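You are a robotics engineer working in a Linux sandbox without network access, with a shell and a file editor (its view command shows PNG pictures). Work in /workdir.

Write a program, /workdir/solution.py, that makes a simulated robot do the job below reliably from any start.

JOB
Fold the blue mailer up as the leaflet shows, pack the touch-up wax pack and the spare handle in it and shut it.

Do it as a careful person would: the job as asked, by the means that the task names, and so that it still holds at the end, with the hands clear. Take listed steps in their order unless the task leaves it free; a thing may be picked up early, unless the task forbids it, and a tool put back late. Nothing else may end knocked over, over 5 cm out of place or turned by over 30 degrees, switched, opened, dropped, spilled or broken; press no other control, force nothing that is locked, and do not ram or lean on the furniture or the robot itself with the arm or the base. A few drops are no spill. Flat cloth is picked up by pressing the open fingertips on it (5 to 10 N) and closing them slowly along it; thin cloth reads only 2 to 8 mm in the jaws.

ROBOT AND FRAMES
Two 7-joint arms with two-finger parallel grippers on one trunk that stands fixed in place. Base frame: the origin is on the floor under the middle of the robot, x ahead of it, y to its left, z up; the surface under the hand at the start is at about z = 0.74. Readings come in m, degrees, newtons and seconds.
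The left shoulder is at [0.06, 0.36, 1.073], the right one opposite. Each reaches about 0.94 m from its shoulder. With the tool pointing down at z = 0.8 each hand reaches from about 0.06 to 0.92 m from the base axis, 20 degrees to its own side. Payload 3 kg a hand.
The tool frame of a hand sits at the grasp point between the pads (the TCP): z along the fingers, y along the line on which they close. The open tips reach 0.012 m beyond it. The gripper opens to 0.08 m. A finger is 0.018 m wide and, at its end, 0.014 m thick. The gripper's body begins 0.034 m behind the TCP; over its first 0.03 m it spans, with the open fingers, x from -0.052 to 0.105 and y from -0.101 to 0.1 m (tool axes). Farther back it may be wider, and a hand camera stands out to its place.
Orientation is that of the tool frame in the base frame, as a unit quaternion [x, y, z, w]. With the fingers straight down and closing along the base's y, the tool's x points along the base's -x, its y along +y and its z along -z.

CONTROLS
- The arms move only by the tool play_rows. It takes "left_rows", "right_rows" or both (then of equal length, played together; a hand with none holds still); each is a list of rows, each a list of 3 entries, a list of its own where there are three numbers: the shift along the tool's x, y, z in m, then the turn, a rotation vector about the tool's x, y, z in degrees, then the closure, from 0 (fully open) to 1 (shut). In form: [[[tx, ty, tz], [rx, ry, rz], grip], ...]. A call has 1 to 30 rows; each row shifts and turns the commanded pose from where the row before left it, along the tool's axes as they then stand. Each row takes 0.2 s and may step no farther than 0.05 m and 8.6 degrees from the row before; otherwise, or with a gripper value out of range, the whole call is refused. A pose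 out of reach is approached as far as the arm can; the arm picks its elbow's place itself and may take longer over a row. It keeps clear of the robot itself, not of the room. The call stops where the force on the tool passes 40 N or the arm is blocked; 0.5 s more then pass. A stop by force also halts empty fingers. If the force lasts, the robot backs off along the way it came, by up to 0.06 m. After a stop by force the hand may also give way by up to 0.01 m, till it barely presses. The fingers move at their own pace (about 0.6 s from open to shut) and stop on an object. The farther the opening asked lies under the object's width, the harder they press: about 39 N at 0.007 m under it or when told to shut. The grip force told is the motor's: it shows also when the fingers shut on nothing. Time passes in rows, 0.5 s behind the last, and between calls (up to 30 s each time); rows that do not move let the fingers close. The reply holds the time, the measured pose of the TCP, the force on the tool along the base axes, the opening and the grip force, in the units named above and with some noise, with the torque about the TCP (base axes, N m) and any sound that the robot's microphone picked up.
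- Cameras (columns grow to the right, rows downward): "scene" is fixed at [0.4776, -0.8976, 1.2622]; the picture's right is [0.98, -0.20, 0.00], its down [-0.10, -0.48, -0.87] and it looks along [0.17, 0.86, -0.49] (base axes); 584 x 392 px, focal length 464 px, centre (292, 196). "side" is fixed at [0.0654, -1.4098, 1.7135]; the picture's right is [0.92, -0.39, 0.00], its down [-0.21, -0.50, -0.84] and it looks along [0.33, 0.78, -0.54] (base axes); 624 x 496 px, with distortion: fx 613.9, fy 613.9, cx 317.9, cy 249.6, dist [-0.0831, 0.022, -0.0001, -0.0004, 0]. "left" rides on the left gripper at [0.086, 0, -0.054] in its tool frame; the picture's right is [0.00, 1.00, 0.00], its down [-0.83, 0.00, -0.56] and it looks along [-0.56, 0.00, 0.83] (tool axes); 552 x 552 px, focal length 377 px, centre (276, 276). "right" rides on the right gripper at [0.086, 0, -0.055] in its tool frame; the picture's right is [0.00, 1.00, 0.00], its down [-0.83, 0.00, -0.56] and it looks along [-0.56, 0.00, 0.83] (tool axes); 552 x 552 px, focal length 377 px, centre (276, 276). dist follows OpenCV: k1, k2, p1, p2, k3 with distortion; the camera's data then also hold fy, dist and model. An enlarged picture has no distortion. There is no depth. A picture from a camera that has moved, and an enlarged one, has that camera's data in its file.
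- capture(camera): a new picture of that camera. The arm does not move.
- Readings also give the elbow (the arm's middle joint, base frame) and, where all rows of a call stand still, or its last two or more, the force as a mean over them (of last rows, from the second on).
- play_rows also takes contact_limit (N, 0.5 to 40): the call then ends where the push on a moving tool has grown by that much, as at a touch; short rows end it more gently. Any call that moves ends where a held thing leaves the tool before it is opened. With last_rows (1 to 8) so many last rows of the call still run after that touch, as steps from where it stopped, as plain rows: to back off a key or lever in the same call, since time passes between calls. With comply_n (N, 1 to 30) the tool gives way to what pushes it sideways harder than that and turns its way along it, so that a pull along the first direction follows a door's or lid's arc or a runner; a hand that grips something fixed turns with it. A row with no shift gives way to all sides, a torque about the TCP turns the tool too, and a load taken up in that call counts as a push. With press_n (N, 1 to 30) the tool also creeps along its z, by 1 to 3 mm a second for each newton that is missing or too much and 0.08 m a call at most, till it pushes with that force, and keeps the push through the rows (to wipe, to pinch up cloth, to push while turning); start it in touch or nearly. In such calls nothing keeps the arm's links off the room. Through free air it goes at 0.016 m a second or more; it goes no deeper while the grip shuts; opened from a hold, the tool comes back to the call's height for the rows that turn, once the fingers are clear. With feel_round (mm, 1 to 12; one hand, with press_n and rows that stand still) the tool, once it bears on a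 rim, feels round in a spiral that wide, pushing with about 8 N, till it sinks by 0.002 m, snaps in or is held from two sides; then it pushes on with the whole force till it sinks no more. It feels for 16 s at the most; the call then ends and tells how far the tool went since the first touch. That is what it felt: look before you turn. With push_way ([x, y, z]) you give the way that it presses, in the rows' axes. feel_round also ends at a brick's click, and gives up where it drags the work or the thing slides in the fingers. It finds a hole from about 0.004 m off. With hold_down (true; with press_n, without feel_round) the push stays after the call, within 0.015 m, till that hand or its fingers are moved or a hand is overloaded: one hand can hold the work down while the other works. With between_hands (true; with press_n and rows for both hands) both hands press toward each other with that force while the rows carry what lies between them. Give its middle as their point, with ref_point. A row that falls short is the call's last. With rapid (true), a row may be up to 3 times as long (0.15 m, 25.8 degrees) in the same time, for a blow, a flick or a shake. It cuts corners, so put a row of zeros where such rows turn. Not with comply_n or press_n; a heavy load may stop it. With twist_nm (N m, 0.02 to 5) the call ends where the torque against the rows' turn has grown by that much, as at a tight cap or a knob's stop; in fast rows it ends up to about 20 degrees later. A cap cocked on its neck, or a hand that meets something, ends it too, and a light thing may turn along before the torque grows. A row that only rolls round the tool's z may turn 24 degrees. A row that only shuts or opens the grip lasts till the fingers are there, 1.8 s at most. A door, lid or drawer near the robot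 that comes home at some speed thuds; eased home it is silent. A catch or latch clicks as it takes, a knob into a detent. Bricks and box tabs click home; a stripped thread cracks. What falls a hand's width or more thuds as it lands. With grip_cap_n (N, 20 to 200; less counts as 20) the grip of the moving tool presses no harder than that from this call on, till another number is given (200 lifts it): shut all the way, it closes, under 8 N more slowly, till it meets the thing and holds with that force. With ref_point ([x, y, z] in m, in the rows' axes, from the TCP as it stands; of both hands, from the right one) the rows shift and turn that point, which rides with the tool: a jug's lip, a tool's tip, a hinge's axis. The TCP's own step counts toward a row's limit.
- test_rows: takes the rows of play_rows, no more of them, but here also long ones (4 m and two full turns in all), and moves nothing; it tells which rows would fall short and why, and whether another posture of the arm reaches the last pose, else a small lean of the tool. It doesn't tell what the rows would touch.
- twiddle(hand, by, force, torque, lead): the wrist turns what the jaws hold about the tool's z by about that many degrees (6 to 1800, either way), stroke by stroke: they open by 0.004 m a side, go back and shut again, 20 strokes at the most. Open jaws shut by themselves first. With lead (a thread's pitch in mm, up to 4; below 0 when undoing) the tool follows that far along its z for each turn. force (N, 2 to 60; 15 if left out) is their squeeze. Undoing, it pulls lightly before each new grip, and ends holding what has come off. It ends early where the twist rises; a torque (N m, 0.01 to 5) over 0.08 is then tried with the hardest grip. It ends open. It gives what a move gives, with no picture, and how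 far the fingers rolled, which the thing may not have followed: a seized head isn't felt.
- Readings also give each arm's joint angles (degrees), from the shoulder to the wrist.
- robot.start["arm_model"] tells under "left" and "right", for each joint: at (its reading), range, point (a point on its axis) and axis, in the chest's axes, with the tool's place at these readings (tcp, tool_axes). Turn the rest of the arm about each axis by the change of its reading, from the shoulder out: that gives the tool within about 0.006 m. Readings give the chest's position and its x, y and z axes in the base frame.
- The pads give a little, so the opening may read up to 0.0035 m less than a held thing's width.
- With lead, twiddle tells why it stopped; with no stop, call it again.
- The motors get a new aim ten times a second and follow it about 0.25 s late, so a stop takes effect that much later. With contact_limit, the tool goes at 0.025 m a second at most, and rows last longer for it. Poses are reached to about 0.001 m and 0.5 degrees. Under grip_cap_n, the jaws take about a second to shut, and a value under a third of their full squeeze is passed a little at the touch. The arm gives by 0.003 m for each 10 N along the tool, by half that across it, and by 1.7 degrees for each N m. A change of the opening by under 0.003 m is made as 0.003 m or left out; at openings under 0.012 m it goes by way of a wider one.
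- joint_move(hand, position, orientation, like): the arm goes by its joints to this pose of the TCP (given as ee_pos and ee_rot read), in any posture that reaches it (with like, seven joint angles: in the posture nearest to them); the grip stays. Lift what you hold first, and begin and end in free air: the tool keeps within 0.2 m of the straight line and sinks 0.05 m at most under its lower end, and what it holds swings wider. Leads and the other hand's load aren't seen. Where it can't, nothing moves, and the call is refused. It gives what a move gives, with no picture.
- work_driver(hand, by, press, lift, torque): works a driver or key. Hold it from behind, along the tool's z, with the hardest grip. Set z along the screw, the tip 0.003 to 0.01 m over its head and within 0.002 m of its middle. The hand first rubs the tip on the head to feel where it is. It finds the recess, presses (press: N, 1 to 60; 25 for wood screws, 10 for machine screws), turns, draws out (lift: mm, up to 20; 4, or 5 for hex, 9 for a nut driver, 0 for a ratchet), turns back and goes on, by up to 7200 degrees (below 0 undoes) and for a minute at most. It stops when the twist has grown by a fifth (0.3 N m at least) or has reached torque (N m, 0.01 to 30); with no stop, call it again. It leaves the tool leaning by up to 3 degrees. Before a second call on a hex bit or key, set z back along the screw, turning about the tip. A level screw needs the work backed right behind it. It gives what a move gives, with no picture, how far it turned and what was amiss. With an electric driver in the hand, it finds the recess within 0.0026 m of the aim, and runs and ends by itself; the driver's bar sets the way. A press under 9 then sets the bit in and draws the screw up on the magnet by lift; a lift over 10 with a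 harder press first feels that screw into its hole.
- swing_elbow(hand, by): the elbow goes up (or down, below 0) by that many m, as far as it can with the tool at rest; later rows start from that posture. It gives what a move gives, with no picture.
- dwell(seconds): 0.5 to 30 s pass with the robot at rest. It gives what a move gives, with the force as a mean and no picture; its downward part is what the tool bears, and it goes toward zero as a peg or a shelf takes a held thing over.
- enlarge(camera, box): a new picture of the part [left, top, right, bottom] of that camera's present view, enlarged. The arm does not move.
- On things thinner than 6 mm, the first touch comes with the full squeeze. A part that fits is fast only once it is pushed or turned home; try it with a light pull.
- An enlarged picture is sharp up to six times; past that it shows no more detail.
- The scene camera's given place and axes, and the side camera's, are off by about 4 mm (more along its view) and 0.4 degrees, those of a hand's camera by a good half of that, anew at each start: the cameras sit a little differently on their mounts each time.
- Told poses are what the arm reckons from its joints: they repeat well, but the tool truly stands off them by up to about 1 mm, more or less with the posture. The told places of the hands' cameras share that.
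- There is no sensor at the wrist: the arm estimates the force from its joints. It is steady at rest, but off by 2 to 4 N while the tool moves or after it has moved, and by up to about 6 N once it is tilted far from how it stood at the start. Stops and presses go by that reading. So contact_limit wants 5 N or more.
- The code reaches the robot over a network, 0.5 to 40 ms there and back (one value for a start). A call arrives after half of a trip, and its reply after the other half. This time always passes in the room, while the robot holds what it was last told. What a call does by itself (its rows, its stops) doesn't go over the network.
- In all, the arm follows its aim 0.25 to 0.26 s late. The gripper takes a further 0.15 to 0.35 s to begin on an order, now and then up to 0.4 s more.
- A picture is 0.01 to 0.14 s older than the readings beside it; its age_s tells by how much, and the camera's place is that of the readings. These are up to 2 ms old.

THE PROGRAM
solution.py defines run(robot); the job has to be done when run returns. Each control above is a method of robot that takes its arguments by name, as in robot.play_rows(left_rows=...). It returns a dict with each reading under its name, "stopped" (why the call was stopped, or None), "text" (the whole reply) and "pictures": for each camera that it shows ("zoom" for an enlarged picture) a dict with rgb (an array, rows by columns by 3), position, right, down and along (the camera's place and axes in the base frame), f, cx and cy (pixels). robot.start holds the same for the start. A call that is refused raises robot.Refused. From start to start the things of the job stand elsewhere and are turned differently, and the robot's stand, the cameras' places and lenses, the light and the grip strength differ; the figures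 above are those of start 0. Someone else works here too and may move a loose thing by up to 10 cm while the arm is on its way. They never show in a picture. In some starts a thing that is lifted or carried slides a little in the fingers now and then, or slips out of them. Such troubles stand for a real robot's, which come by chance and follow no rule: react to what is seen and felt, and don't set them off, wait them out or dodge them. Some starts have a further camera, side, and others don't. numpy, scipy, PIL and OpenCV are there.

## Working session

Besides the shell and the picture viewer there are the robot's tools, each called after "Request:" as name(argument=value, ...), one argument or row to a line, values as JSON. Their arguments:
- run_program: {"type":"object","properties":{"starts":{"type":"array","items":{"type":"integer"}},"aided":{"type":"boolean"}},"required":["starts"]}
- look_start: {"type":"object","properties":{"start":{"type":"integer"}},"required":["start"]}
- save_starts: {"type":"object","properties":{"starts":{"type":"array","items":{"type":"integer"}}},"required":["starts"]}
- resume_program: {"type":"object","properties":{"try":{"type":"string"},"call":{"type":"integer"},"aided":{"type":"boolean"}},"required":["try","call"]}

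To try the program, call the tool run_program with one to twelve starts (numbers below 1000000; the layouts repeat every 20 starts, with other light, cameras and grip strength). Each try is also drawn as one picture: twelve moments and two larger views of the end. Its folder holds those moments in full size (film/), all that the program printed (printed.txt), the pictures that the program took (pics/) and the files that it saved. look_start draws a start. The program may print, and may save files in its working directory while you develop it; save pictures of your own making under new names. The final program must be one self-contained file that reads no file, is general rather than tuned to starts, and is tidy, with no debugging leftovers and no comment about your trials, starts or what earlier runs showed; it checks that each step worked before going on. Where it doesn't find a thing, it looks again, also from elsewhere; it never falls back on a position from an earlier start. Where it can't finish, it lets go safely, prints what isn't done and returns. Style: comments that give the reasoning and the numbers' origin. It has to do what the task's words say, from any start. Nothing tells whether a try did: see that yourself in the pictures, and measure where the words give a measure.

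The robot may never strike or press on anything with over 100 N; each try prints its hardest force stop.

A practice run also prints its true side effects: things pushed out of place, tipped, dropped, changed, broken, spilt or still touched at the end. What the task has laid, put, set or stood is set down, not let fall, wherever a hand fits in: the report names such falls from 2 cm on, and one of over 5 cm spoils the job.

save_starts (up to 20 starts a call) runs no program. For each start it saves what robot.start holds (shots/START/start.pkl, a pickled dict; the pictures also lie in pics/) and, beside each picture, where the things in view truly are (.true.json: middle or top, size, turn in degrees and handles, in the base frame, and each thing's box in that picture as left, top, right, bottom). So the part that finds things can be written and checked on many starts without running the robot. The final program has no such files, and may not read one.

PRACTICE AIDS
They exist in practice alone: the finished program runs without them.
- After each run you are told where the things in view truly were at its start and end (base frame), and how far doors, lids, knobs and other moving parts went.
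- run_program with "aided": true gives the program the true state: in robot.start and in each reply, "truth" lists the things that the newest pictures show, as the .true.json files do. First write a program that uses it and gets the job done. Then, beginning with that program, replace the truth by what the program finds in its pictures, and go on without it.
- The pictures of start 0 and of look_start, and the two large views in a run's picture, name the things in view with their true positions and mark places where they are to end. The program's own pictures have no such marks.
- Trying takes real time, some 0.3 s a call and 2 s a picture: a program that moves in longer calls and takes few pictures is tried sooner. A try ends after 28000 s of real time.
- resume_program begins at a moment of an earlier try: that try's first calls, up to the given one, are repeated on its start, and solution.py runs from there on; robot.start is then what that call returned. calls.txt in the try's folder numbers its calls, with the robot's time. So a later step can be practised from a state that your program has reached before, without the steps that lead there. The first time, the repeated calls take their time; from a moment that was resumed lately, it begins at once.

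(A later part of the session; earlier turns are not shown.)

```bash
cd /workdir && cat src/7_job.py
```

```text
# ---------------------------------------------------------------------------------------------------- the job

class Job:
    def __init__(self, robot):
        self.robot, self.arms = robot, Arms(robot)
        self.errors = {h: np.zeros(6) for h in SIDE}    # of the hand cameras
        self.mailer = self.edge = self.top = None
        self.places = {}                                # item's name: its frame on the table
        self.holder = None                              # the hand that holds the mailer
        self.clamped = None                             # (x, lean) of its hold, if that is on the front wall
        self.near = -1                                  # sign of x on the blank's side toward the robot

    # ------------------------------------------------------------------------------------------------ looking

    def travel(self, h, pose):
        """Up to a height that clears the upright lid (225) and over to a pose, through free air."""
        arms = self.arms
        height = max(pose.p[2], TABLE + 265)
        if arms.error(h, pose)[0] < 40 and pose.p[2] == height:
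            return arms.approach(h, pose)
        arms.approach(h, arms.raised(h, 265), pose._replace(p=vec(*pose.p[:2], height)), pose)

    def shoot(self, h):
        self.arms.wait(0.5)         # a picture is up to 0.14 s older than its readings, so let the arm come to rest
        reply = self.arms.note(self.robot.capture(camera=h))
        return View(h, {**self.arms.reading, **reply}, self.errors[h])

    def views_from(self, poses):
        for h, pose in poses.items():
            if max(self.arms.error(h, pose)) > 8:
                self.travel(h, pose)
                self.arms.unwind(h)
        return [self.shoot(h) for h in poses]

    def lookouts(self, az=105, slant=42):
        flat = self.mailer.angles.get('back', 0) < 45
        target = self.mailer.frame.out((0, 50, 0) if flat else (0, 20, 50))
        return {h: lookout(h, target, az, slant, 500 if flat else 400) for h in SIDE if h != self.holder}

    def track(self, views, scans, search):
        """Fit the mailer from where it last was. scans gives the angles to try for creases that have just been worked."""
        fits = []
        # While the back wall is only just begun, the lid can outweigh the rest: it lies down and tips the base up.
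        back = self.mailer.angles.get('back', 0)
        for tip in (0, back) if 5 < back < 50 and not self.holder else (0,):
            mailer = self.mailer.bent({'base': tip})
            if search:
                mailer = best_place(mailer, views, steps(-130, 130, 13), steps(-42, 42, 6))
            spread = {name: 4 for name, angle in mailer.angles.items() if angle}
            mailer = refine(mailer, views, {**spread, **dict.fromkeys(scans, 15)}, spans=(20, 12, 8, 5))
            for name, angles in scans.items():
                mailer = best_angle(mailer, views, name, angles)
            fits.append(refine(mailer, views, {**spread, **dict.fromkeys(scans, 4)}, spans=(8, 5, 4, 3)))
        return max(fits, key=lambda mailer: agreement(mailer, views))

    def look(self, scans=None):
        """Measure the mailer with the hands that are free; if it isn't where it was, search wider and from elsewhere."""
        for az, slant in ((105, 42), (140, 35), (80, 30)):
            views = self.views_from(self.lookouts(az, slant))
            for search in (False, True):
                mailer = self.track(views, scans or {}, search)
                if agreement(mailer, views) > 0.62:
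                    self.mailer = mailer
                    return mailer.frame
        raise Trouble('the mailer does not look as it should')

    def confirm(self, hands):
        """A last look from just above the mailer: someone may have moved it while the hands were on their way."""
        views = [self.shoot(h) for h in hands]
        mailer = refine(self.mailer, views, {}, spans=(8, 5))
        if agreement(mailer, views) < 0.35 or mailer.frame.gap(self.mailer.frame) > 8:
            raise Trouble('the mailer has been moved')

    def table_views(self, x=500):
        """Each half of the table from 450 above, the cameras over its near edge."""
        return self.views_from({h: lookout(h, vec(x + 120, SIDE[h] * 340, TABLE), 180, 15, 466) for h in SIDE})

    def survey(self):
        """Find the blank, calibrate the cameras on it from bearings 120 degrees apart, and map the table."""
        views = self.table_views() + self.views_from({h: lookout(h, vec(630, 0, TABLE), 105, 42, 560) for h in SIDE})
        self.mailer = find_blank(views)
        views += self.views_from({h: lookout(h, self.mailer.frame.out((0, 50, 0)) * (0.5, 0.5, 1) + vec(300, 0, 0), 60, 42, 420)
                                  for h in SIDE})
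        self.mailer = refine(self.mailer, views, {}, self.errors, (12, 8, 5, 4, 3, 3))
        if min(agreement(self.mailer, [view]) for view in views[2:]) < 0.7:
            raise Trouble('the pictures of the blank do not agree')
        self.edge, self.top = find_table(views)
        self.near = -1 if abs(self.mailer.frame.yaw) < 90 else 1
        self.spot_items(views, (WAX, HANDLE))

    def spot_items(self, views, items):
        area = (MAP[..., 0] > self.edge) & (cv2.blur(self.top.astype(np.float32), (41, 41)) > 0.4)
        for item in items:
            self.places[item.name] = find_item(item, views, self.mailer, area)

    def locate(self, item):
        """Where an item lies: where it was last seen, or else looked for over the whole table, from two places."""
        for x in (500, 580):
            if self.places[item.name] is None:
                self.spot_items(self.table_views(x) + self.views_from(self.lookouts()), [item])
        if self.places[item.name] is None:
            raise Trouble(f'the {item.name} is not to be seen')
        return self.places[item.name]

    # ------------------------------------------------------------------------------------------------ trying again

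    def let_go(self):
        """Out of whatever the hands are in, the holder last: jaws open, back along the fingers, then up."""
        arms = self.arms
        for h in sorted(SIDE, key=lambda h: h == self.holder):
            p, R, g = arms.aim[h]
            if p[2] > TABLE + 260 or h == arms.carrying:
                continue
            if arms.width(h) > g + 1.5:
                arms.grip(h, arms.width(h) + 14)
            for way in (-R[:, 2], vec(0, 0, 1)):
                try:
                    arms.move(h, Pose(arms.aim[h].p + 70 * way, R, None), step=8)
                    break
                except Trouble:
                    continue
            arms.approach(h, arms.raised(h, 265))
        self.holder = self.clamped = None

    def attempt(self, what, step, *args, tries=3):
        """Each step looks, works, looks again and raises Trouble if it hasn't got there; it then gets another go."""
        for _ in range(tries):
            try:
                return step(*args)
            except Trouble as trouble:
                print(f'{what}: {trouble}')
                self.let_go()
        raise Trouble(what)

    def fold_done(self, name, least, expected):
        """Measure a crease that has just been worked."""
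        self.mailer = self.mailer.bent({name: expected})
        self.look({name: steps(-30, 126, 3)})
        if self.mailer.angles[name] < least:
            raise Trouble(f'it stands at {self.mailer.angles[name]:.0f} degrees only')

    # ------------------------------------------------------------------------------------------------ the items

    def pick(self, item, side_on):
        """Take an item from the table; returns the hand. side_on: with the camera on the side that packing needs."""
        arms = self.arms
        frame = self.locate(item)
        h = 'left' if frame.c[1] > 0 else 'right'
        self.places[item.name] = None
        for _ in range(4):
            at = frame.out((0, item.grip, 0))
            # To be packed, the handle's bow must point away from the robot while the camera points to the arm's side.
            R = grasp_axes(h, at, [frame.yaw + 90 - 90 * SIDE[h]] if side_on else [frame.yaw, frame.yaw + 180])
            if R is None:
                raise Trouble(f'the {item.name} is out of reach')
            # The fingertips take the top 8 mm only, so that the item hangs low enough when the hand is over the box.
            grasp = Pose(at + vec(0, 0, 10) - R @ vec(*TIP), R, item.opening)
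            hover = grasp._replace(p=grasp.p - 70 * R[:, 2], g=80)
            self.travel(h, hover) if arms.error(h, hover)[0] > 60 else arms.approach(h, hover)
            seen = find_item(item, [self.shoot(h)], self.mailer, np.linalg.norm(MAP - at[:2], axis=2) < 140)
            if seen is None:
                raise Trouble(f'the {item.name} is not where it was')
            if item is WAX and abs(wrap(seen.yaw - frame.yaw)) > 90:
                seen = Frame(*seen.c[:2], seen.yaw + 180)
            frame, gap = seen, seen.gap(frame)
            if gap < 4:
                break
        else:
            raise Trouble(f'the {item.name} does not lie still')
        arms.move(h, grasp._replace(p=grasp.p - 25 * R[:, 2]), step=12)
        arms.feel(h, grasp)
        if not arms.nip(h, item.width, grip_cap_n=25):         # the wax pack is a light carton
            raise Trouble(f'the jaws missed the {item.name}')
        arms.carrying = h
        return h, frame

    def carry_item(self, h, item, *poses, **options):
        try:
            self.arms.move(h, *poses, **options)
        finally:
            if self.arms.width(h) < item.width / 2:
                self.arms.carrying = None
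        if not self.arms.carrying:
            raise Trouble(f'the {item.name} slipped out')

    def put_down(self, h, item, pose):
        """Lower the item the last 15 mm by feel, and let go of it wherever that ends."""
        arms = self.arms
        try:
            arms.feel(h, pose)
        except Trouble:
            pass
        arms.carrying = None
        arms.grip(h, item.width + 8, grip_cap_n=200)
        arms.move(h, Pose(arms.aim[h].p - 45 * pose.R[:, 2], pose.R, None), step=10)

    def clearance(self):
        """Map of how far each cell is from the room that the work needs: the strip in which the box is folded, with
        the low sweep of the leaning hands beside it, and the way of the flat blank to the table's edge."""
        x, y = MAP[..., 0] - self.edge, abs(MAP[..., 1])
        free = ~((y < 375) | ((x < 90) & (y < 470))).astype(bool)
        if not any(self.mailer.angles.values()):
            for part in steps(0, 1, 0.05):
                points = cells(self.mailer.frame.toward(self.station('edge'), part).out(BLANK.point))
                column, row = np.clip(points, 0, np.array(free.shape[::-1]) - 1).astype(int).T
                free[row, column] = False
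        return cv2.distanceTransform(free.astype(np.uint8), cv2.DIST_L2, 3) * CELL

    def park(self, item):
        """Set an item aside, lengthwise to the robot, unless it is out of the way and can be taken as packing needs."""
        frame, clearance = self.locate(item), self.clearance()
        h = 'left' if frame.c[1] > 0 else 'right'
        at = frame.out((0, item.grip, 0))
        R = grasp_axes(h, at, [frame.yaw + 90 - 90 * SIDE[h]] if item is HANDLE else [frame.yaw, frame.yaw + 180])
        corners = frame.out(np.pad(np.vstack(item.pieces), ((0, 0), (0, 1))))
        if R is not None and R[2, 2] < -0.999 and sample(clearance, cells(corners)).min() > 12:
            return
        bare = self.top.copy()
        for other, place in self.places.items():
            if place is not None and other != item.name:
                bare &= np.linalg.norm(MAP - place.c[:2], axis=2) > 100
        bare |= (np.linalg.norm(MAP - frame.c[:2], axis=2) < 70) & (MAP[..., 0] > self.edge + 30)
        fits = cv2.erode((bare & (clearance > 15)).astype(np.uint8), np.ones((51, 15), np.uint8)) > 0
        fits &= (np.linalg.norm(MAP - shoulder(h), axis=2) < 730) & (MAP[..., 1] * SIDE[h] > 0)
        if not fits.any():
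            raise Trouble(f'there is no room to set the {item.name} aside')
        # Nearest to where it lies, but rather inward than out toward the table's end.
        cost = np.linalg.norm(MAP - frame.c[:2], axis=2) + 2 * abs(MAP[..., 1])
        spot = MAP.reshape(-1, 2)[np.where(fits, cost, np.inf).argmin()]
        h, frame = self.pick(item, False)
        p, R, _ = self.arms.aim[h]
        turn = wrap(2 * -frame.yaw) / 2
        if not -45 < SIDE[h] * (attitude(h, R)[0] + turn) < 245:
            turn -= 180 * np.sign(turn)
        goal = Frame(*spot, frame.yaw + turn)
        down = Pose(goal.c + rz(turn) @ (p - frame.c) + vec(0, 0, 1), rz(turn) @ R, None)
        # It travels 25 mm up: clear of the card and of the other item, and no harm is done if it slips.
        above = down._replace(p=down.p + vec(0, 0, 25))
        self.carry_item(h, item, Pose(p + vec(0, 0, 25), R, None), above, step=15)
        self.put_down(h, item, down)
        self.places[item.name] = goal

    # ------------------------------------------------------------------------------------------------ moving the mailer

    def station(self, name):
        """The three places of work. 'edge': the blank's long sides run along the table's edge, so that one end of the
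        front wall and a corner of the tuck flap overhang it. 'inland': the near side strip is on the table far enough
        to be pressed on. 'square': the front wall faces the robot, and each hand has one side."""
        s = self.near
        if name == 'square':
            return Frame(np.clip(self.edge + 150, 600, 640), 0, -90)
        x, y, yaw = {'edge': (35, 60, 3), 'inland': (203, 100, 10)}[name]
        return Frame(self.edge + x, s * y, 90 + s * (90 - yaw))

    def slide_blank(self, goal):
        """One stretch of the flat blank's way."""
        arms, M = self.arms, self.mailer.frame
        plan = plan_cage(M, goal)
        if plan is None:
            return self.drag_blank(goal)
        corners, goal = plan
        middle = M.toward(goal, 0.5).yaw
        az = {h: min((0, 90, 180, 270), key=lambda a: abs(wrap(middle + a - SIDE[h] * 120))) for h in SIDE}

        def poses(frame, gap, z):
            return {h: cage_pose(frame, corners[h], az[h], gap, z) for h in SIDE}

        arms.move_together(poses(M, 8, 280))
        arms.move_together(poses(M, 8, 70))
        for h in SIDE:
            arms.settle(h)
        self.confirm(SIDE)
        arms.move_together(poses(M, 8, 20), step=15)
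        # The tips glide 0.8 over the table and 0.8 from the card's edges.
        arms.move_together(poses(M, 8, 0.8), step=5, contact_limit=10)
        arms.move_together(poses(M, 0.8, 0.8), step=3)
        count = int(np.ceil(max(abs(wrap(goal.yaw - M.yaw)) / 3, np.linalg.norm(goal.c - M.c) / 10)))
        way = [poses(M.toward(goal, k / count), 0.8, 0.8) for k in range(1, count + 1)]
< truncated lines 279-357 >
        self.travel(h, pose_at(25 + 100 * sin(self.mailer.angles['base'])))
        self.holder = h
        self.arms.press(h, pose_at, force)
        if self.look().gap(M) > 8:
            raise Trouble('the mailer has been moved')
        return self.mailer.frame

    # ------------------------------------------------------------------------------------------------ leaflet, picture 2

    def get_under(self, h, sy, x, outside, under):
        """Beyond the table's edge, dip the fingertips 9 below the top and slide them under the overhanging card."""
        M = self.mailer.frame

        def pose(y, z):
            return M.pose((x, y, z), hand(-90 * sy, 38, 90 * sy), 0, (9, 0, 12))

        if max(pose(y, 0).p[0] for y in (outside, under)) > self.edge - 22:
            raise Trouble('the card does not overhang enough')
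        self.travel(h, pose(outside, 25))
        self.arms.feel(h, pose(outside, -9), pose(under, -9))

    def fold_front(self):
        arms, s = self.arms, self.near
        h = HAND_AT[-s]
        self.bring('edge')
        # Pressed behind its middle, the base would tip up about its back crease.
        M = self.press_on(OTHER[h], (-s * 40, -12), hand(-90, 40, 90), 80, 16)
        self.get_under(h, -1, s * 78, -135, -108)

        def pose(a):
            return ramp(M, -1, s * np.interp(a, (25, 70), (78, 25)), a, np.interp(a, (0, 60), (53, 48)),
                        np.interp(a, (0, 25, 110), (38, 50, 58)))

        arms.move(h, *map(pose, steps(-8, 136, 6)))
        arms.wait(3)
        arms.move(h, *map(pose, steps(130, 58, 8)))
        arms.move(h, arms.raised(h, 120))
        self.release()
        self.fold_done('front', 60, 76)

    def lift_back(self):
        """Start the back wall's crease from the tuck flap's corner, the only part of that end that overhangs.
        It stays some 20 degrees up, enough to get under it again away from the edge."""
        arms, s = self.arms, self.near
        h = HAND_AT[s]
        self.bring('edge')
        M = self.press_on(OTHER[h], (-s * 35, -12), hand(-90, 8, -90), 80, 17)
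        self.get_under(h, 1, s * 58, 295, 266)

        def pose(a, radius=None):
            return ramp(M, 1, s * 58, a, radius or np.interp(a, (0, 60), (210, 190)), np.interp(a, (0, 8, 90), (38, 45, 60)))

        arms.move(h, *map(pose, [*steps(0, 10, 2), *steps(12, 64, 4), *steps(56, 16, 8)]), pose(16, 250))
        arms.move(h, arms.raised(h, 200))
        self.mailer = self.mailer.bent({'lid': 3})
        self.fold_done('back', 12, 20)
        self.release()

    def fold_back(self):
        """The lid swings right over the base here, so the holder presses on the near side strip instead."""
        arms, s = self.arms, self.near
        h = HAND_AT[s]
        self.bring('inland')
        M = self.press_on(OTHER[h], (s * 193, 0), hand(outward(s)), 70, 27)
        start = min(16, self.mailer.angles['back'] - 8)

        def long(a, radius=None):
            return ramp(M, 1, s * 35, a, radius or np.interp(a, (20, 60), (203, 190)), np.interp(a, (8, 90), (45, 60)))

        def short(a):
            return ramp(M, 1, s * 12, a, np.interp(a, (100, 150), (54, 51)), np.interp(a, (95, 150), (62, 38)))

        self.travel(h, long(start, 250))
        arms.move(h, long(start), step=20)
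        arms.move(h, *map(long, steps(start, 88, 4)))
        arms.move(h, short(88), step=20)
        arms.move(h, *map(short, steps(94, 130, 6)))
        # From here on the ears meet the side strips and the blank creeps forward: 160 asked makes about 148.
        arms.move(h, *map(short, (140, 148, 154, 160)), step=1.5)
        arms.wait(4)
        arms.move(h, *map(short, steps(154, 99, 5)), ramp(M, 1, s * 12, 80, 50, 70),
                  M.pose((s * 12, 110, 55), hand(-90, 70, 90)), M.pose((s * 12, 190, 150), hand(-90, 50, 90)))
        self.mailer = self.mailer.bent({('back ear', 1): -10, ('back ear', -1): -10})
        self.fold_done('back', 82, 87)
        self.release()

    # ------------------------------------------------------------------------------------------------ leaflet, picture 3

    def fold_front_ear(self, s):
        arms, h = self.arms, HAND_AT[s]
        M = self.hold_wall(-s * 62, 25)

        def pose(a, z=41):
            return front_ear_pose(M, s, 88, a, z)

        # In from the side: straight above the ear the hand would come too near the holder's wrist.
        self.travel(h, M.pose((s * 190, -60, 170), hand(-90, 6, outward(s)), 0))
        arms.approach(h, pose(-20, 85))
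        arms.feel(h, pose(-20))
        arms.move(h, *map(pose, steps(-10, 156, 10)))
        arms.wait(3)
        arms.move(h, *map(pose, steps(140, 60, 20)), pose(60, 95), M.pose((s * 190, -50, 170), hand(-90, 6, outward(s))))
        self.fold_done(('front ear', s), 68, 84)

    def fold_back_ear(self, s):
        arms, h = self.arms, HAND_AT[s]
        M, out = self.hold_wall(-s * 62, 25), outward(s)
        R = hand(out + 180, 62, out)

        def pose(a):
            return back_ear_pose(M, s, self.mailer.angles['back'], a)

        self.travel(h, M.pose((s * 190, 30, 90), R, 78))
        arms.move(h, M.pose((s * 190, 45, 55), R), pose(-42), step=15)
        arms.move(h, *map(pose, [*steps(-35, 70, 7), *steps(75, 115, 5), *steps(120, 156, 9)]))
        arms.wait(3)
        arms.move(h, *[pose(a)._replace(g=0) for a in (140, 125, 110)], M.pose((s * 170, 25, 60), R),
                  M.pose((s * 230, 0, 160), hand(out + 180, 30, out)))
        self.fold_done(('back ear', s), 68, 84)

    # ------------------------------------------------------------------------------------------------ pictures 4 and 5

    def raise_side(self, s):
        """The holder lifts the box by 22 mm, the other hand gets under the side strip and creases the outer wall."""
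        arms, h = self.arms, HAND_AT[s]
        M, out = self.hold_wall(-s * 62, 25), outward(s)
        held = arms.aim[self.holder]

        def pose(x, z):
            return M.pose((s * x, -20, z), hand(out + 180, 38, out), 0, (-9, 0, 12))

        self.travel(h, pose(255, 25))
        arms.feel(h, pose(255, 2))
        arms.move(self.holder, held._replace(p=held.p + vec(0, 0, 22)), step=8)
        arms.move(h, pose(210, 2), step=8)
        arms.move(self.holder, held, step=8)
        arms.move(h, *[side_ramp(M, s, a, np.interp(a, (10, 60), (50, 44)), np.interp(a, (5, 60), (38, 58)))
                       for a in steps(8, 76, 4)])
        arms.wait(2)
        arms.move(h, *[side_ramp(M, s, a, 44, 55) for a in steps(70, 30, 8)], side_ramp(M, s, 26, 85, 50))
        self.fold_done(('outer', s), 22, 40)

    def nudge_back(self, s):
        """Under 84 degrees the back wall lifts its ear's corner into the way of the side wall's top.
        A push on the wing, by the open hand's rear finger, leaves it at the upper end of its play."""
        arms, h, M = self.arms, HAND_AT[s], self.mailer.frame

        def pose(x, y):
            return M.pose((s * x, y, 122), hand(outward(s) + 180, 60, outward(s)), 78)

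        self.travel(h, pose(230, 20))
        arms.move(h, pose(160, 56), pose(120, 56))
        arms.move(h, pose(120, 4), step=10)
        arms.move(h, pose(120, 45), step=5)
        arms.move(h, pose(170, 45), pose(230, 0))

    def roll_side(self, s):
        arms, h = self.arms, HAND_AT[s]
        M = self.hold_wall(-s * 62, 25)
        if ('inner', -s) not in self.mailer.angles:
            self.nudge_back(s)
        self.travel(h, side_roll(M, s, 28, 0, 85, 40, 0))
        arms.move(h, *roll_path(M, s))
        arms.move(h, *[pinch_pose(M, s, *pose) for pose in
                       ((28, -12, 31.5), (24, -12, 31.3), (20, -12, 31), (16, -11, 30.5), (13, -5, 28))], step=1)
        arms.move(h, pinch_pose(M, s, 13, 0, 25), step=1.5)
        clicks = arms.clicks
        arms.grip(h, 0)
        # Pinched together and drawn down, the two tabs click into their slots at a little over 20 N.
        for z in steps(22, 5, 1.5):
            arms.move(h, pinch_pose(M, s, 0, 0, z), step=1.5)
            if arms.lift(h) > (26 if arms.clicks >= clicks + 2 else 35):
                break
        arms.move(h, pinch_pose(M, s, 0, 0, 24), step=4)
        arms.grip(h, 30)
        arms.move(h, arms.raised(h, 150))
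        self.mailer = self.mailer.bent({('outer', s): 89.5, ('top', s): 81, ('inner', s): 98, 'back': 88,
                                        ('front ear', s): 89, ('back ear', s): 89})
        if arms.clicks < clicks + 2:
            raise Trouble('the tabs did not click')
        self.look()

    # ------------------------------------------------------------------------------------------------ leaflet, picture 6

    def fold_wing(self, s, x, lean):
        """x and lean are the holder's."""
        arms, h = self.arms, HAND_AT[s]
        M, out = self.hold_wall(x, lean), outward(s)
        R = hand(out + 180, 68, out)

        def pose(a):
            return wing_pose(M, s, self.mailer.angles['back'], self.mailer.angles['lid'], a)

        self.travel(h, M.pose((s * 190, 95, 100), R, 0))
        arms.move(h, pose(-25), step=15)
        arms.move(h, *map(pose, steps(-15, 145, 8)))
        arms.move(h, *map(pose, (152, 158, 164)), step=2)
        arms.wait(3)
        arms.move(h, *map(pose, steps(155, 75, 10)), M.pose((s * 170, 10, 110), R),
                  M.pose((s * 230, 0, 170), hand(out + 180, 30, out)))
        self.fold_done(('wing', s), 84, 91)

    def fold_tuck(self):
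        """Keep the tuck flap upright while the lid swings back: that creases the flap, and the lid stays some
        60 degrees open, which a hand needs to get down to the box."""
        arms, h = self.arms, 'right'
        M = self.hold_wall(-22, 12)
        start = self.mailer.angles['lid']

        def pose(lid, height=42, g=None):
            return tuck_pose(M, 1, self.mailer.angles['back'], lid, height, g)

        self.travel(h, pose(start, 90, 50))
        arms.feel(h, pose(start))
        if not arms.nip(h, 3):
            raise Trouble('the jaws missed the tuck flap')
        arms.move(h, *map(pose, steps(start, -108, 4)))
        arms.wait(3)
        arms.move(h, *map(pose, steps(-104, -60, 4)))
        arms.grip(h, 40)
        arms.move(h, pose(-60, 110))
        self.mailer = self.mailer.bent({'lid': -61, 'tuck': 60})
        self.release()
        self.look({'lid': steps(-90, 12, 3), 'tuck': steps(0, 99, 3)})
        if self.mailer.angles['lid'] > -45 or self.mailer.angles['tuck'] < 40:
            raise Trouble('the lid has sprung back')

    # ------------------------------------------------------------------------------------------------ packing

    def pack(self, item, y, z):
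        """Lay an item lengthwise in the box, the jaws at y. The hand's body, 46 above the fingertips, comes to rest
        between the front wall and the lid; leaning 8 degrees to the front it gets the fingertips down to z."""
        arms = self.arms
        self.look()
        h, _ = self.pick(item, item is HANDLE)
        M, s = self.mailer.frame, -SIDE[h]

        def pose(x, height):
            return M.pose((x, y, height), hand(outward(s), 8, -90))

        self.carry_item(h, item, arms.raised(h, 45), pose(s * 280, 40), pose(s * 200, 135), step=20)
        self.holder = h
        M = self.look()
        self.holder = None
        self.carry_item(h, item, pose(0, 135), pose(0, 85), step=20)
        arms.settle(h)
        self.put_down(h, item, pose(0, z))

    # ------------------------------------------------------------------------------------------------ leaflet, picture 7

    def hold_side(self, s):
        h, M = HAND_AT[s], self.mailer.frame
        self.travel(h, wall_top_pose(M, s, 90))
        self.confirm([h])
        self.holder = h
        self.arms.press(h, lambda z: wall_top_pose(M, s, 64 + z), 17)
        return self.look()

    def shut(self):
        arms, h, s = self.arms, 'right', 1
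        self.look()
        M = self.hold_side(-s)
        start = self.mailer.angles['lid']
        if start < 0:
            self.travel(h, M.pose((s * 140, *on_lid(start - 16, 10, 15)), hand(outward(s) + 180, 62, outward(s)), 0))
            arms.move(h, lid_push_pose(M, s, start - 8, 10), step=15)
            arms.move(h, *[lid_push_pose(M, s, a) for a in steps(start - 2, 66, 6)])
            arms.wait(2)
            arms.move(h, *[lid_push_pose(M, s, a) for a in steps(60, -4, 8)],
                      M.pose((s * 170, 90, 190), hand(outward(s) + 180, 62, outward(s))))
            self.mailer = self.mailer.bent({'lid': 17})
            M = self.look({'lid': steps(-21, 60, 3)})
            start = self.mailer.angles['lid']

        def open_hand(a):
            return astride_pose(M, s, on_lid(a, np.interp(a, (0, 30), (18, 22)), 2), np.interp(a, (-30, 20), (0, -20)), 80)

        def pressing(a):
            return astride_pose(M, s, on_lid(a, np.interp(a, (72, 90), (35, 28))), np.interp(a, (72, 84), (16, 0)), 46)

        self.travel(h, open_hand(min(start - 8, 40)))
        arms.move(h, *map(open_hand, steps(min(start - 8, 40), 45, 5)))
        arms.move(h, vee_pose(M, s, 45, 50, 26, 40), step=4)
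        # At 115 degrees the flap's end is 95 from the lid's crease and passes inside the front wall, which is 106 from it.
        arms.move(h, *[vee_pose(M, s, 45, t, 26, np.interp(t, (50, 115), (40, 36))) for t in steps(55, 115, 5)])
        arms.move(h, *[vee_pose(M, s, a, np.interp(a, (62, 72), (115, 108)), np.interp(a, (45, 72), (26, 35)),
                                np.interp(a, (45, 72), (36, 22))) for a in steps(48, 72, 3)])
        arms.move(h, *map(pressing, steps(74, 93, 2)))
        arms.wait(2)
        arms.move(h, arms.raised(h, 110), step=4)
        self.release()
        self.mailer = self.mailer.bent({'tuck': 89})
        self.fold_done('lid', 86, 90)

    def plan(self):
        """The steps in their order, as (what, step, arguments...)."""
        yield 'finding the blank', self.survey
        for item in (WAX, HANDLE):
            yield f'setting the {item.name} aside', self.park, item
        yield 'folding the front wall', self.fold_front
        yield 'starting the back wall', self.lift_back
        yield 'folding the back wall', self.fold_back
        yield 'turning the box to the robot', self.bring, 'square'
        for s in (-1, 1):
            yield f'folding the {HAND_AT[s]} front ear', self.fold_front_ear, s
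            yield f'folding the {HAND_AT[s]} back ear', self.fold_back_ear, s
        for s in (1, -1):
            yield f'raising the {HAND_AT[s]} side wall', self.raise_side, s
            yield f'rolling the {HAND_AT[s]} side wall in', self.roll_side, s
        yield 'folding the left wing', self.fold_wing, -1, 62, 25
        yield 'folding the right wing', self.fold_wing, 1, -22, 12
        yield 'folding the tuck flap', self.fold_tuck
        yield 'packing the wax pack', self.pack, WAX, 10, 28
        yield 'packing the handle', self.pack, HANDLE, -15, 25
        yield 'shutting the lid', self.shut
```

```bash
cd /workdir && sed -n 270,362p src/7_job.py; cat src/8_run.py; cat src/6_poses.py
```

```text
        for h in SIDE:
            arms.settle(h)
        self.confirm(SIDE)
        arms.move_together(poses(M, 8, 20), step=15)
        # The tips glide 0.8 over the table and 0.8 from the card's edges.
        arms.move_together(poses(M, 8, 0.8), step=5, contact_limit=10)
        arms.move_together(poses(M, 0.8, 0.8), step=3)
        count = int(np.ceil(max(abs(wrap(goal.yaw - M.yaw)) / 3, np.linalg.norm(goal.c - M.c) / 10)))
        way = [poses(M.toward(goal, k / count), 0.8, 0.8) for k in range(1, count + 1)]
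        arms.play({h: [pose[h] for pose in way] for h in SIDE})
        self.mailer.frame = goal
        arms.move_together(poses(goal, 6, 0.8), step=3)
        arms.move_together(poses(goal, 6, 265))

    def drag_blank(self, goal):
        """Where no pair of corners is in reach, fingertips pressed lightly on the blank draw it nearer by friction."""
        arms, M = self.arms, self.mailer.frame
        at = M.out((0, 45, 3))
        h = 'left' if at[1] > 0 else 'right'
        R = grasp_axes(h, at, [180])
        if R is None:
            raise Trouble('the blank is out of reach')
        way = (goal.c - M.c) * min(1, 90 / np.linalg.norm(goal.c - M.c))

        def pose_at(z):
            return Pose(touch(at + vec(0, 0, z - 1.5), vec(0, 0, 1), R), R, 0)

        self.travel(h, pose_at(25))
        arms.press(h, pose_at, 7)
        arms.move(h, arms.aim[h]._replace(p=arms.aim[h].p + way), step=5)
        self.mailer.frame = Frame(*(M.c + 0.7 * way)[:2], M.yaw)
        arms.move(h, arms.raised(h, 100))

    def clamp(self, x, lean, upright=True):
        """Hold the box by its front wall at x; upright: stand the wall up at 88 degrees, as the side walls need it."""
        arms, h = self.arms, HAND_AT[np.sign(x)]
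        self.travel(h, clamp_pose(self.mailer, x, lean, 110, 40))
        self.confirm([h])
        arms.move(h, clamp_pose(self.mailer, x, lean, 85))
        arms.feel(h, clamp_pose(self.mailer, x, lean))
        self.holder, self.clamped = h, (x, lean)
        if not arms.nip(h, 3):
            raise Trouble('the jaws missed the front wall')
        if upright:
            self.mailer = self.mailer.bent({'front': 88})
            arms.move(h, clamp_pose(self.mailer, x, lean), turn=4)

    def release(self):
        arms, h = self.arms, self.holder
        if self.clamped:
            arms.grip(h, 40)
            arms.move(h, clamp_pose(self.mailer, *self.clamped, 150), step=20)
        elif h:
            arms.move(h, arms.raised(h, 150), step=20)
        self.holder = self.clamped = None

    def hold_wall(self, x, lean):
        """Make sure that the front wall is clamped at x, and measure the box as it is held."""
        if not self.clamped or self.clamped[0] != x:
            self.release()
            self.look({'front': steps(60, 96, 3)})
            self.clamp(x, lean)
        return self.look()

    def bring(self, name):
        """Take the mailer to a station: caged while it is flat, and by the front wall once that stands."""
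        goal = self.station(name)
        for _ in range(6):
            M = self.look()
            if M.gap(goal) < 9:
                return M
            if self.mailer.angles.get('front', 0) < 45:
                self.slide_blank(goal)
                continue
            self.clamp(-35 * self.near, 0, upright=False)
            count = int(np.ceil(max(abs(wrap(goal.yaw - M.yaw)) / 5, np.linalg.norm(goal.c - M.c) / 15)))
            way = [Mailer(M.toward(goal, k / count), self.mailer.angles) for k in range(1, count + 1)]
            self.arms.play({self.holder: [clamp_pose(mailer, *self.clamped, g=0) for mailer in way]})
            self.mailer = way[-1]
            self.release()
        raise Trouble('the mailer does not get to its place')

    def press_on(self, h, at, R, g, force):
        """Hold the flat card down with the open fingertips; the other hand then measures it as it is held."""
        M = self.mailer.frame

        def pose_at(z):
            return M.pose((*at, 3 + 9 * np.sqrt(max(0, 1 - R[2, 2] ** 2)) + z), R, g)

        self.travel(h, pose_at(25 + 100 * sin(self.mailer.angles['base'])))
        self.holder = h
        self.arms.press(h, pose_at, force)
        if self.look().gap(M) > 8:
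def run(robot):
    job = Job(robot)
    plan = list(job.plan())
    for done, step in enumerate(plan):
        try:
            job.attempt(*step)
        except (Trouble, robot.Refused):
            print('Not done: ' + ', '.join(what for what, *_ in plan[done:]))
            return
    print('The mailer is folded, packed and shut.')
# ---------------------------------------------------------------------------------------------------- hand poses
# M is the mailer's frame and s the sign of x on the side that a hand works from. Once the box faces the robot,
# s = 1 is the right hand's side. Hands lean sideways wherever they can: a lean toward the shoulder straightens the wrist.

HAND_AT = {1: 'right', -1: 'left'}


def outward(s):
    return 90 - 90 * s


def lookout(h, target, az, slant, distance):
    """The open hand with its camera at the bearing az from the target (mirrored for the right hand), looking down at it
    slant degrees off the vertical. The target is 27 degrees off the tool's z: mid-picture, clear of the fingers."""
    az *= SIDE[h]
    R = hand(az, slant - 27, az)
    eye = target + distance * vec(sin(slant) * cos(az), sin(slant) * sin(az), cos(slant))
    return Pose(eye - R @ vec(86, 0, -54), R, 80)


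def touch(at, normal, R, half_width=14):
    """The TCP that puts the leading corner of the shut fingertips on the point `at` of a face with that normal."""
    lead = np.clip(-6 * normal @ R, -1, 1)
    return at + 1.5 * normal - R @ vec(9 * lead[0], half_width * lead[1], 12)


def in_frame(M, axes, origin, tcp, R, g):
    return M.pose(origin + axes @ tcp, axes @ R, g, (0, 0, 0))


# The cage: two shut hands stand in opposite inside corners of the flat blank, which then follows them exactly.
CAGES = [((-s * 139.4, -55.3), back) for s in (1, -1) for back in ((s * 139.4, 55.3), (s * 77.3, 219.5))]


def cage_pose(M, corner, az, gap, z):
    half = vec(9, 14) if az % 180 == 0 else vec(14, 9)
    return M.pose((*(corner + np.sign(corner) * (half + gap)), z), hand(az), 0)


def plan_cage(start, goal):
    """Corners for the two hands and the farthest frame on the way to goal that they can take the blank to, or None.
    The hands must stay in reach, and within 52 degrees of side by side, or the arms get in each other's way."""
    for part in (1, 0.75, 0.5, 0.35, 0.2):
        options = []
        for left, right in CAGES + [pair[::-1] for pair in CAGES]:
            strain = 0
            for k in (0, 0.5, 1):
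                l, r = start.toward(goal, part * k).out([(*left, 0), (*right, 0)])
                strain = max(strain, abs(wrap(bearing(l - r) - 90)) / 52,
                             (reach('left', l) - 600) / 160, (reach('right', r) - 600) / 160)
            options.append((strain, left, right))
        strain, left, right = min(options)
        if strain < 1:
            return {'left': left, 'right': right}, start.toward(goal, part)
    return None


def ramp(M, sy, x, angle, radius, lean):
    """Shut fingertips on the outer face of the front (sy = -1) or back wall at that angle, radius from its crease."""
    R, normal = hand(-90 * sy, lean, 90 * sy), vec(0, sy * sin(angle), -cos(angle))
    at = vec(x, sy * (54 + radius * cos(angle)), 1.5 + radius * sin(angle)) + 1.5 * normal
    return M.pose(at, R, 0, (9 * np.clip(-8 * normal @ R[:, 0], -1, 1), 0, 12))


def wall_frame(sy, angle):
    """Axes and origin of the front or back wall; when it stands upright, the axes are the mailer's own."""
    return rx(sy * (angle - 90)), vec(0, sy * 54, 1.5)


def clamp_pose(mailer, x, lean, z=47, g=None):
    """The jaws astride the front wall, in line with it, so that shutting them doesn't tip the box."""
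    out = outward(np.sign(x))
    R, t = folded(mailer.angles)['front']
    return in_frame(mailer.frame, R @ rx(90), R @ vec(0, -54, 0) + t, vec(x, 0, z), hand(out, lean, out), g)


def front_ear_pose(M, s, wall, angle, z=41):
    """Upright fingers on the outer face of a front ear; the card bears on their flare, which is 16 wide there."""
    R = hand(-90, 6, outward(s))
    at = vec(s * 90, 0, z) + np.interp(angle, (0, 90), (22, 27)) * vec(s * cos(angle), sin(angle), 0)
    return in_frame(M, *wall_frame(-1, wall), touch(at, vec(s * sin(angle), -cos(angle), 0), R, 16), R, 0)


def back_ear_pose(M, s, wall, angle):
    """The rear finger of a part-open hand sweeps a back ear from the side, under the wing. With the jaws open
    the camera stays in front of the wing; they shut as the ear goes round, to fit between it and the front ear."""
    def by_angle(angles, values):
        return np.interp(angle, angles, values)

    out = outward(s)
    axes, origin = wall_frame(1, wall + by_angle((-10, 20, 70, 110), (0, 5, 5, 0)))
    g = by_angle((-40, 0, 70, 110), (78, 36, 36, 0))
    R = rx(4) @ hand(out + 180, by_angle((70, 120), (62, 58)), out)
    at = (vec(s * 90, 0, by_angle((60, 120), (44, 31))) + 1.5 * vec(s * sin(angle), cos(angle), 0)
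          + by_angle((50, 110), (38, 27)) * vec(s * cos(angle), -sin(angle), 0))
    corner = vec(9, np.sign(R[1, 1]) * (g / 2 + by_angle((80, 100), (0, 14))), 12)
    return in_frame(M, axes, origin, at - R @ corner, R, g)


def side_face(s, outer, rolled, along):
    """A point on the outer face of a side strip, `along` the inner wall, and the normal there.
    outer is the outer wall's angle and rolled that of the two creases of the wall's top together."""
    def way(a):
        return vec(s * cos(a), 0, sin(a))

    normal = way(outer + rolled - 90)
    return (vec(s * 93.2, 0, 1.5) + 61.2 * way(outer) + 6.7 * way(outer + rolled / 2) + along * way(outer + rolled)
            + 1.5 * normal), normal


def side_ramp(M, s, outer, along, lean):
    R = hand(outward(s) + 180, lean, outward(s))
    at, normal = side_face(s, outer, 0, along)
    return M.pose(at + vec(0, -8, 0), R, 0, (9 * np.clip(-8 * normal @ R[:, 0], -1, 1), 0, 12))


def side_roll(M, s, outer, rolled, along, lean, g=None):
    """The inner fingertip on the inner wall; without g, the jaws are so wide that the other one backs the outer wall."""
    at, normal = side_face(s, outer, rolled, along)
    across = vec(-s * cos(lean), 0, sin(lean))
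    if g is None:
        g = (95.2 + 20 * max(0, -sin(lean)) - s * at[0]) / cos(lean)
    at = at - across * (g / 2 + 7 - 7 * np.clip(5 * normal @ across, -1, 1))
    return M.pose(at + vec(0, -4, 0), hand(-90, lean, outward(s)), g)


def roll_path(M, s):
    """Stand the strip up and roll its inner wall over and down. Toward the end the hand leans inward, which lifts
    the inner fingertip: it then pushes the wall sideways instead of jamming the tabs on the floor."""
    at = np.interp
    return ([side_roll(M, s, a, 0, at(a, (30, 90), (48, 42)), 40, at(a, (40, 90), (0, 44))) for a in range(28, 89, 4)]
            + [side_roll(M, s, 90, b, at(b, (0, 90), (42, 38)), at(b, (0, 90), (40, 28)), at(b, (0, 60), (44, 52)))
               for b in range(0, 90, 6)]
            + [side_roll(M, s, 90, b, at(b, (90, 156), (38, 42)), at(b, (90, 150), (28, -12))) for b in range(90, 157, 3)])


def pinch_pose(M, s, g, lean, z):
    """The jaws round both walls of a side, which are 9.7 thick together."""
    across = vec(-s * cos(lean), 0, sin(lean))
    return M.pose(vec(s * (95.2 - 20 * sin(lean)), -4, z) + across * max(g, 9.7) / 2, hand(-90, lean, outward(s)), g)


def lid_frame(back, lid):
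    """Axes (x, outward, along the lid) and the origin on the lid's crease."""
    axes, origin = wall_frame(1, back)
    return axes @ rx(lid), origin + axes @ vec(0, 0, 61)


def wing_pose(M, s, back, lid, angle):
    """Shut fingers from the side on a wing's outer face. The push tilts back wall and lid forward by 3 and 5 degrees."""
    def by_angle(angles, values):
        return np.interp(angle, angles, values)

    R = rz(-s * by_angle((0, 60, 150), (5, 15, 8))) @ hand(outward(s) + 180, 68, outward(s))
    at = vec(s * 82, 0, by_angle((60, 110), (40, 50))) + by_angle((60, 120), (33, 31)) * vec(s * cos(angle), -sin(angle), 0)
    frame = lid_frame(back + by_angle((0, 20, 70, 110), (0, 3, 3, -1)), lid + by_angle((0, 20, 70, 110), (1, 3, 3, -1)))
    return in_frame(M, *frame, touch(at, vec(s * sin(angle), cos(angle), 0), R), R, 0)


def tuck_pose(M, s, back, lid, height=42, g=None):
    """The jaws astride the tuck flap, which stands upright whatever the lid's angle."""
    axes, origin = lid_frame(back, lid)
    return M.pose(origin + axes @ vec(s * 35, 0, 104.5) + vec(0, 0, height), hand(outward(s), 25, outward(s)), g, (0, 0, 0))


def wall_top_pose(M, s, z):
    """Both fingertips end-on on the outer edge of a side wall's top, leaning out so that lid and wing pass the hand."""
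    return M.pose((s * 94.7, 4, z), hand(outward(s), 39, outward(s)), 66, (-3, 0, 12))


def on_lid(lid, short, off=1.5):
    """(y, z) of the point `short` before the lid's far crease and `off` outside its mid-plane, the back wall upright."""
    return vec(55, 62.5) + (104.5 - short) * vec(-sin(lid), cos(lid)) + off * vec(cos(lid), sin(lid))


def lid_push_pose(M, s, lid, off=0):
    """Shut fingers from the side on the lid's outer face. A push on the tuck flap would only fold that."""
    R = hand(outward(s) + 180, 62, outward(s))
    return M.pose(touch(vec(s * 64, *on_lid(lid, 22, off)), vec(0, cos(lid), sin(lid)), R), R, 0, (0, 0, 0))


def astride_pose(M, s, rear, lean, g):
    """The rear fingertip's inner corner at rear = (y, z), the wrist leaning toward the front."""
    return M.pose((-s * 10, *(rear - g / 2 * vec(cos(lean), sin(lean)))), hand(outward(s), lean, -90), g)


def vee_pose(M, s, lid, tuck, short, along):
    """One fingertip on the lid and one on the tuck flap. Both creases spring against them, so both angles are set."""
    rear, a = on_lid(lid, short), lid + tuck
    across = rear - (on_lid(lid, 0, 0) + along * vec(-sin(a), cos(a)) + 1.5 * vec(cos(a), sin(a)))
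    return astride_pose(M, s, rear, bearing(across), np.hypot(*across))


def grasp_axes(h, at, azimuths):
    """Tool axes for taking a thing at `at` with the camera at one of the azimuths: upright, or leaning as little as the
    reach asks, and rather along the thing than across it, which would tilt the pads. None if it is out of reach."""
    options = []
    for az in azimuths:
        turn = (SIDE[h] * az + 75) % 360 - 75
        for along in range(-30, 31, 5):
            for across in (-10, -5, 0, 5, 10):
                R = rz(az) @ ry(along) @ rx(across) @ hand(0)
                if -45 < turn < 245 and reach(h, at - 190 * R[:, 2]) < 780:
                    options.append((abs(along) + 3 * abs(across) + abs(turn - 120) / 40, len(options), R))
    return min(options)[2] if options else None
```

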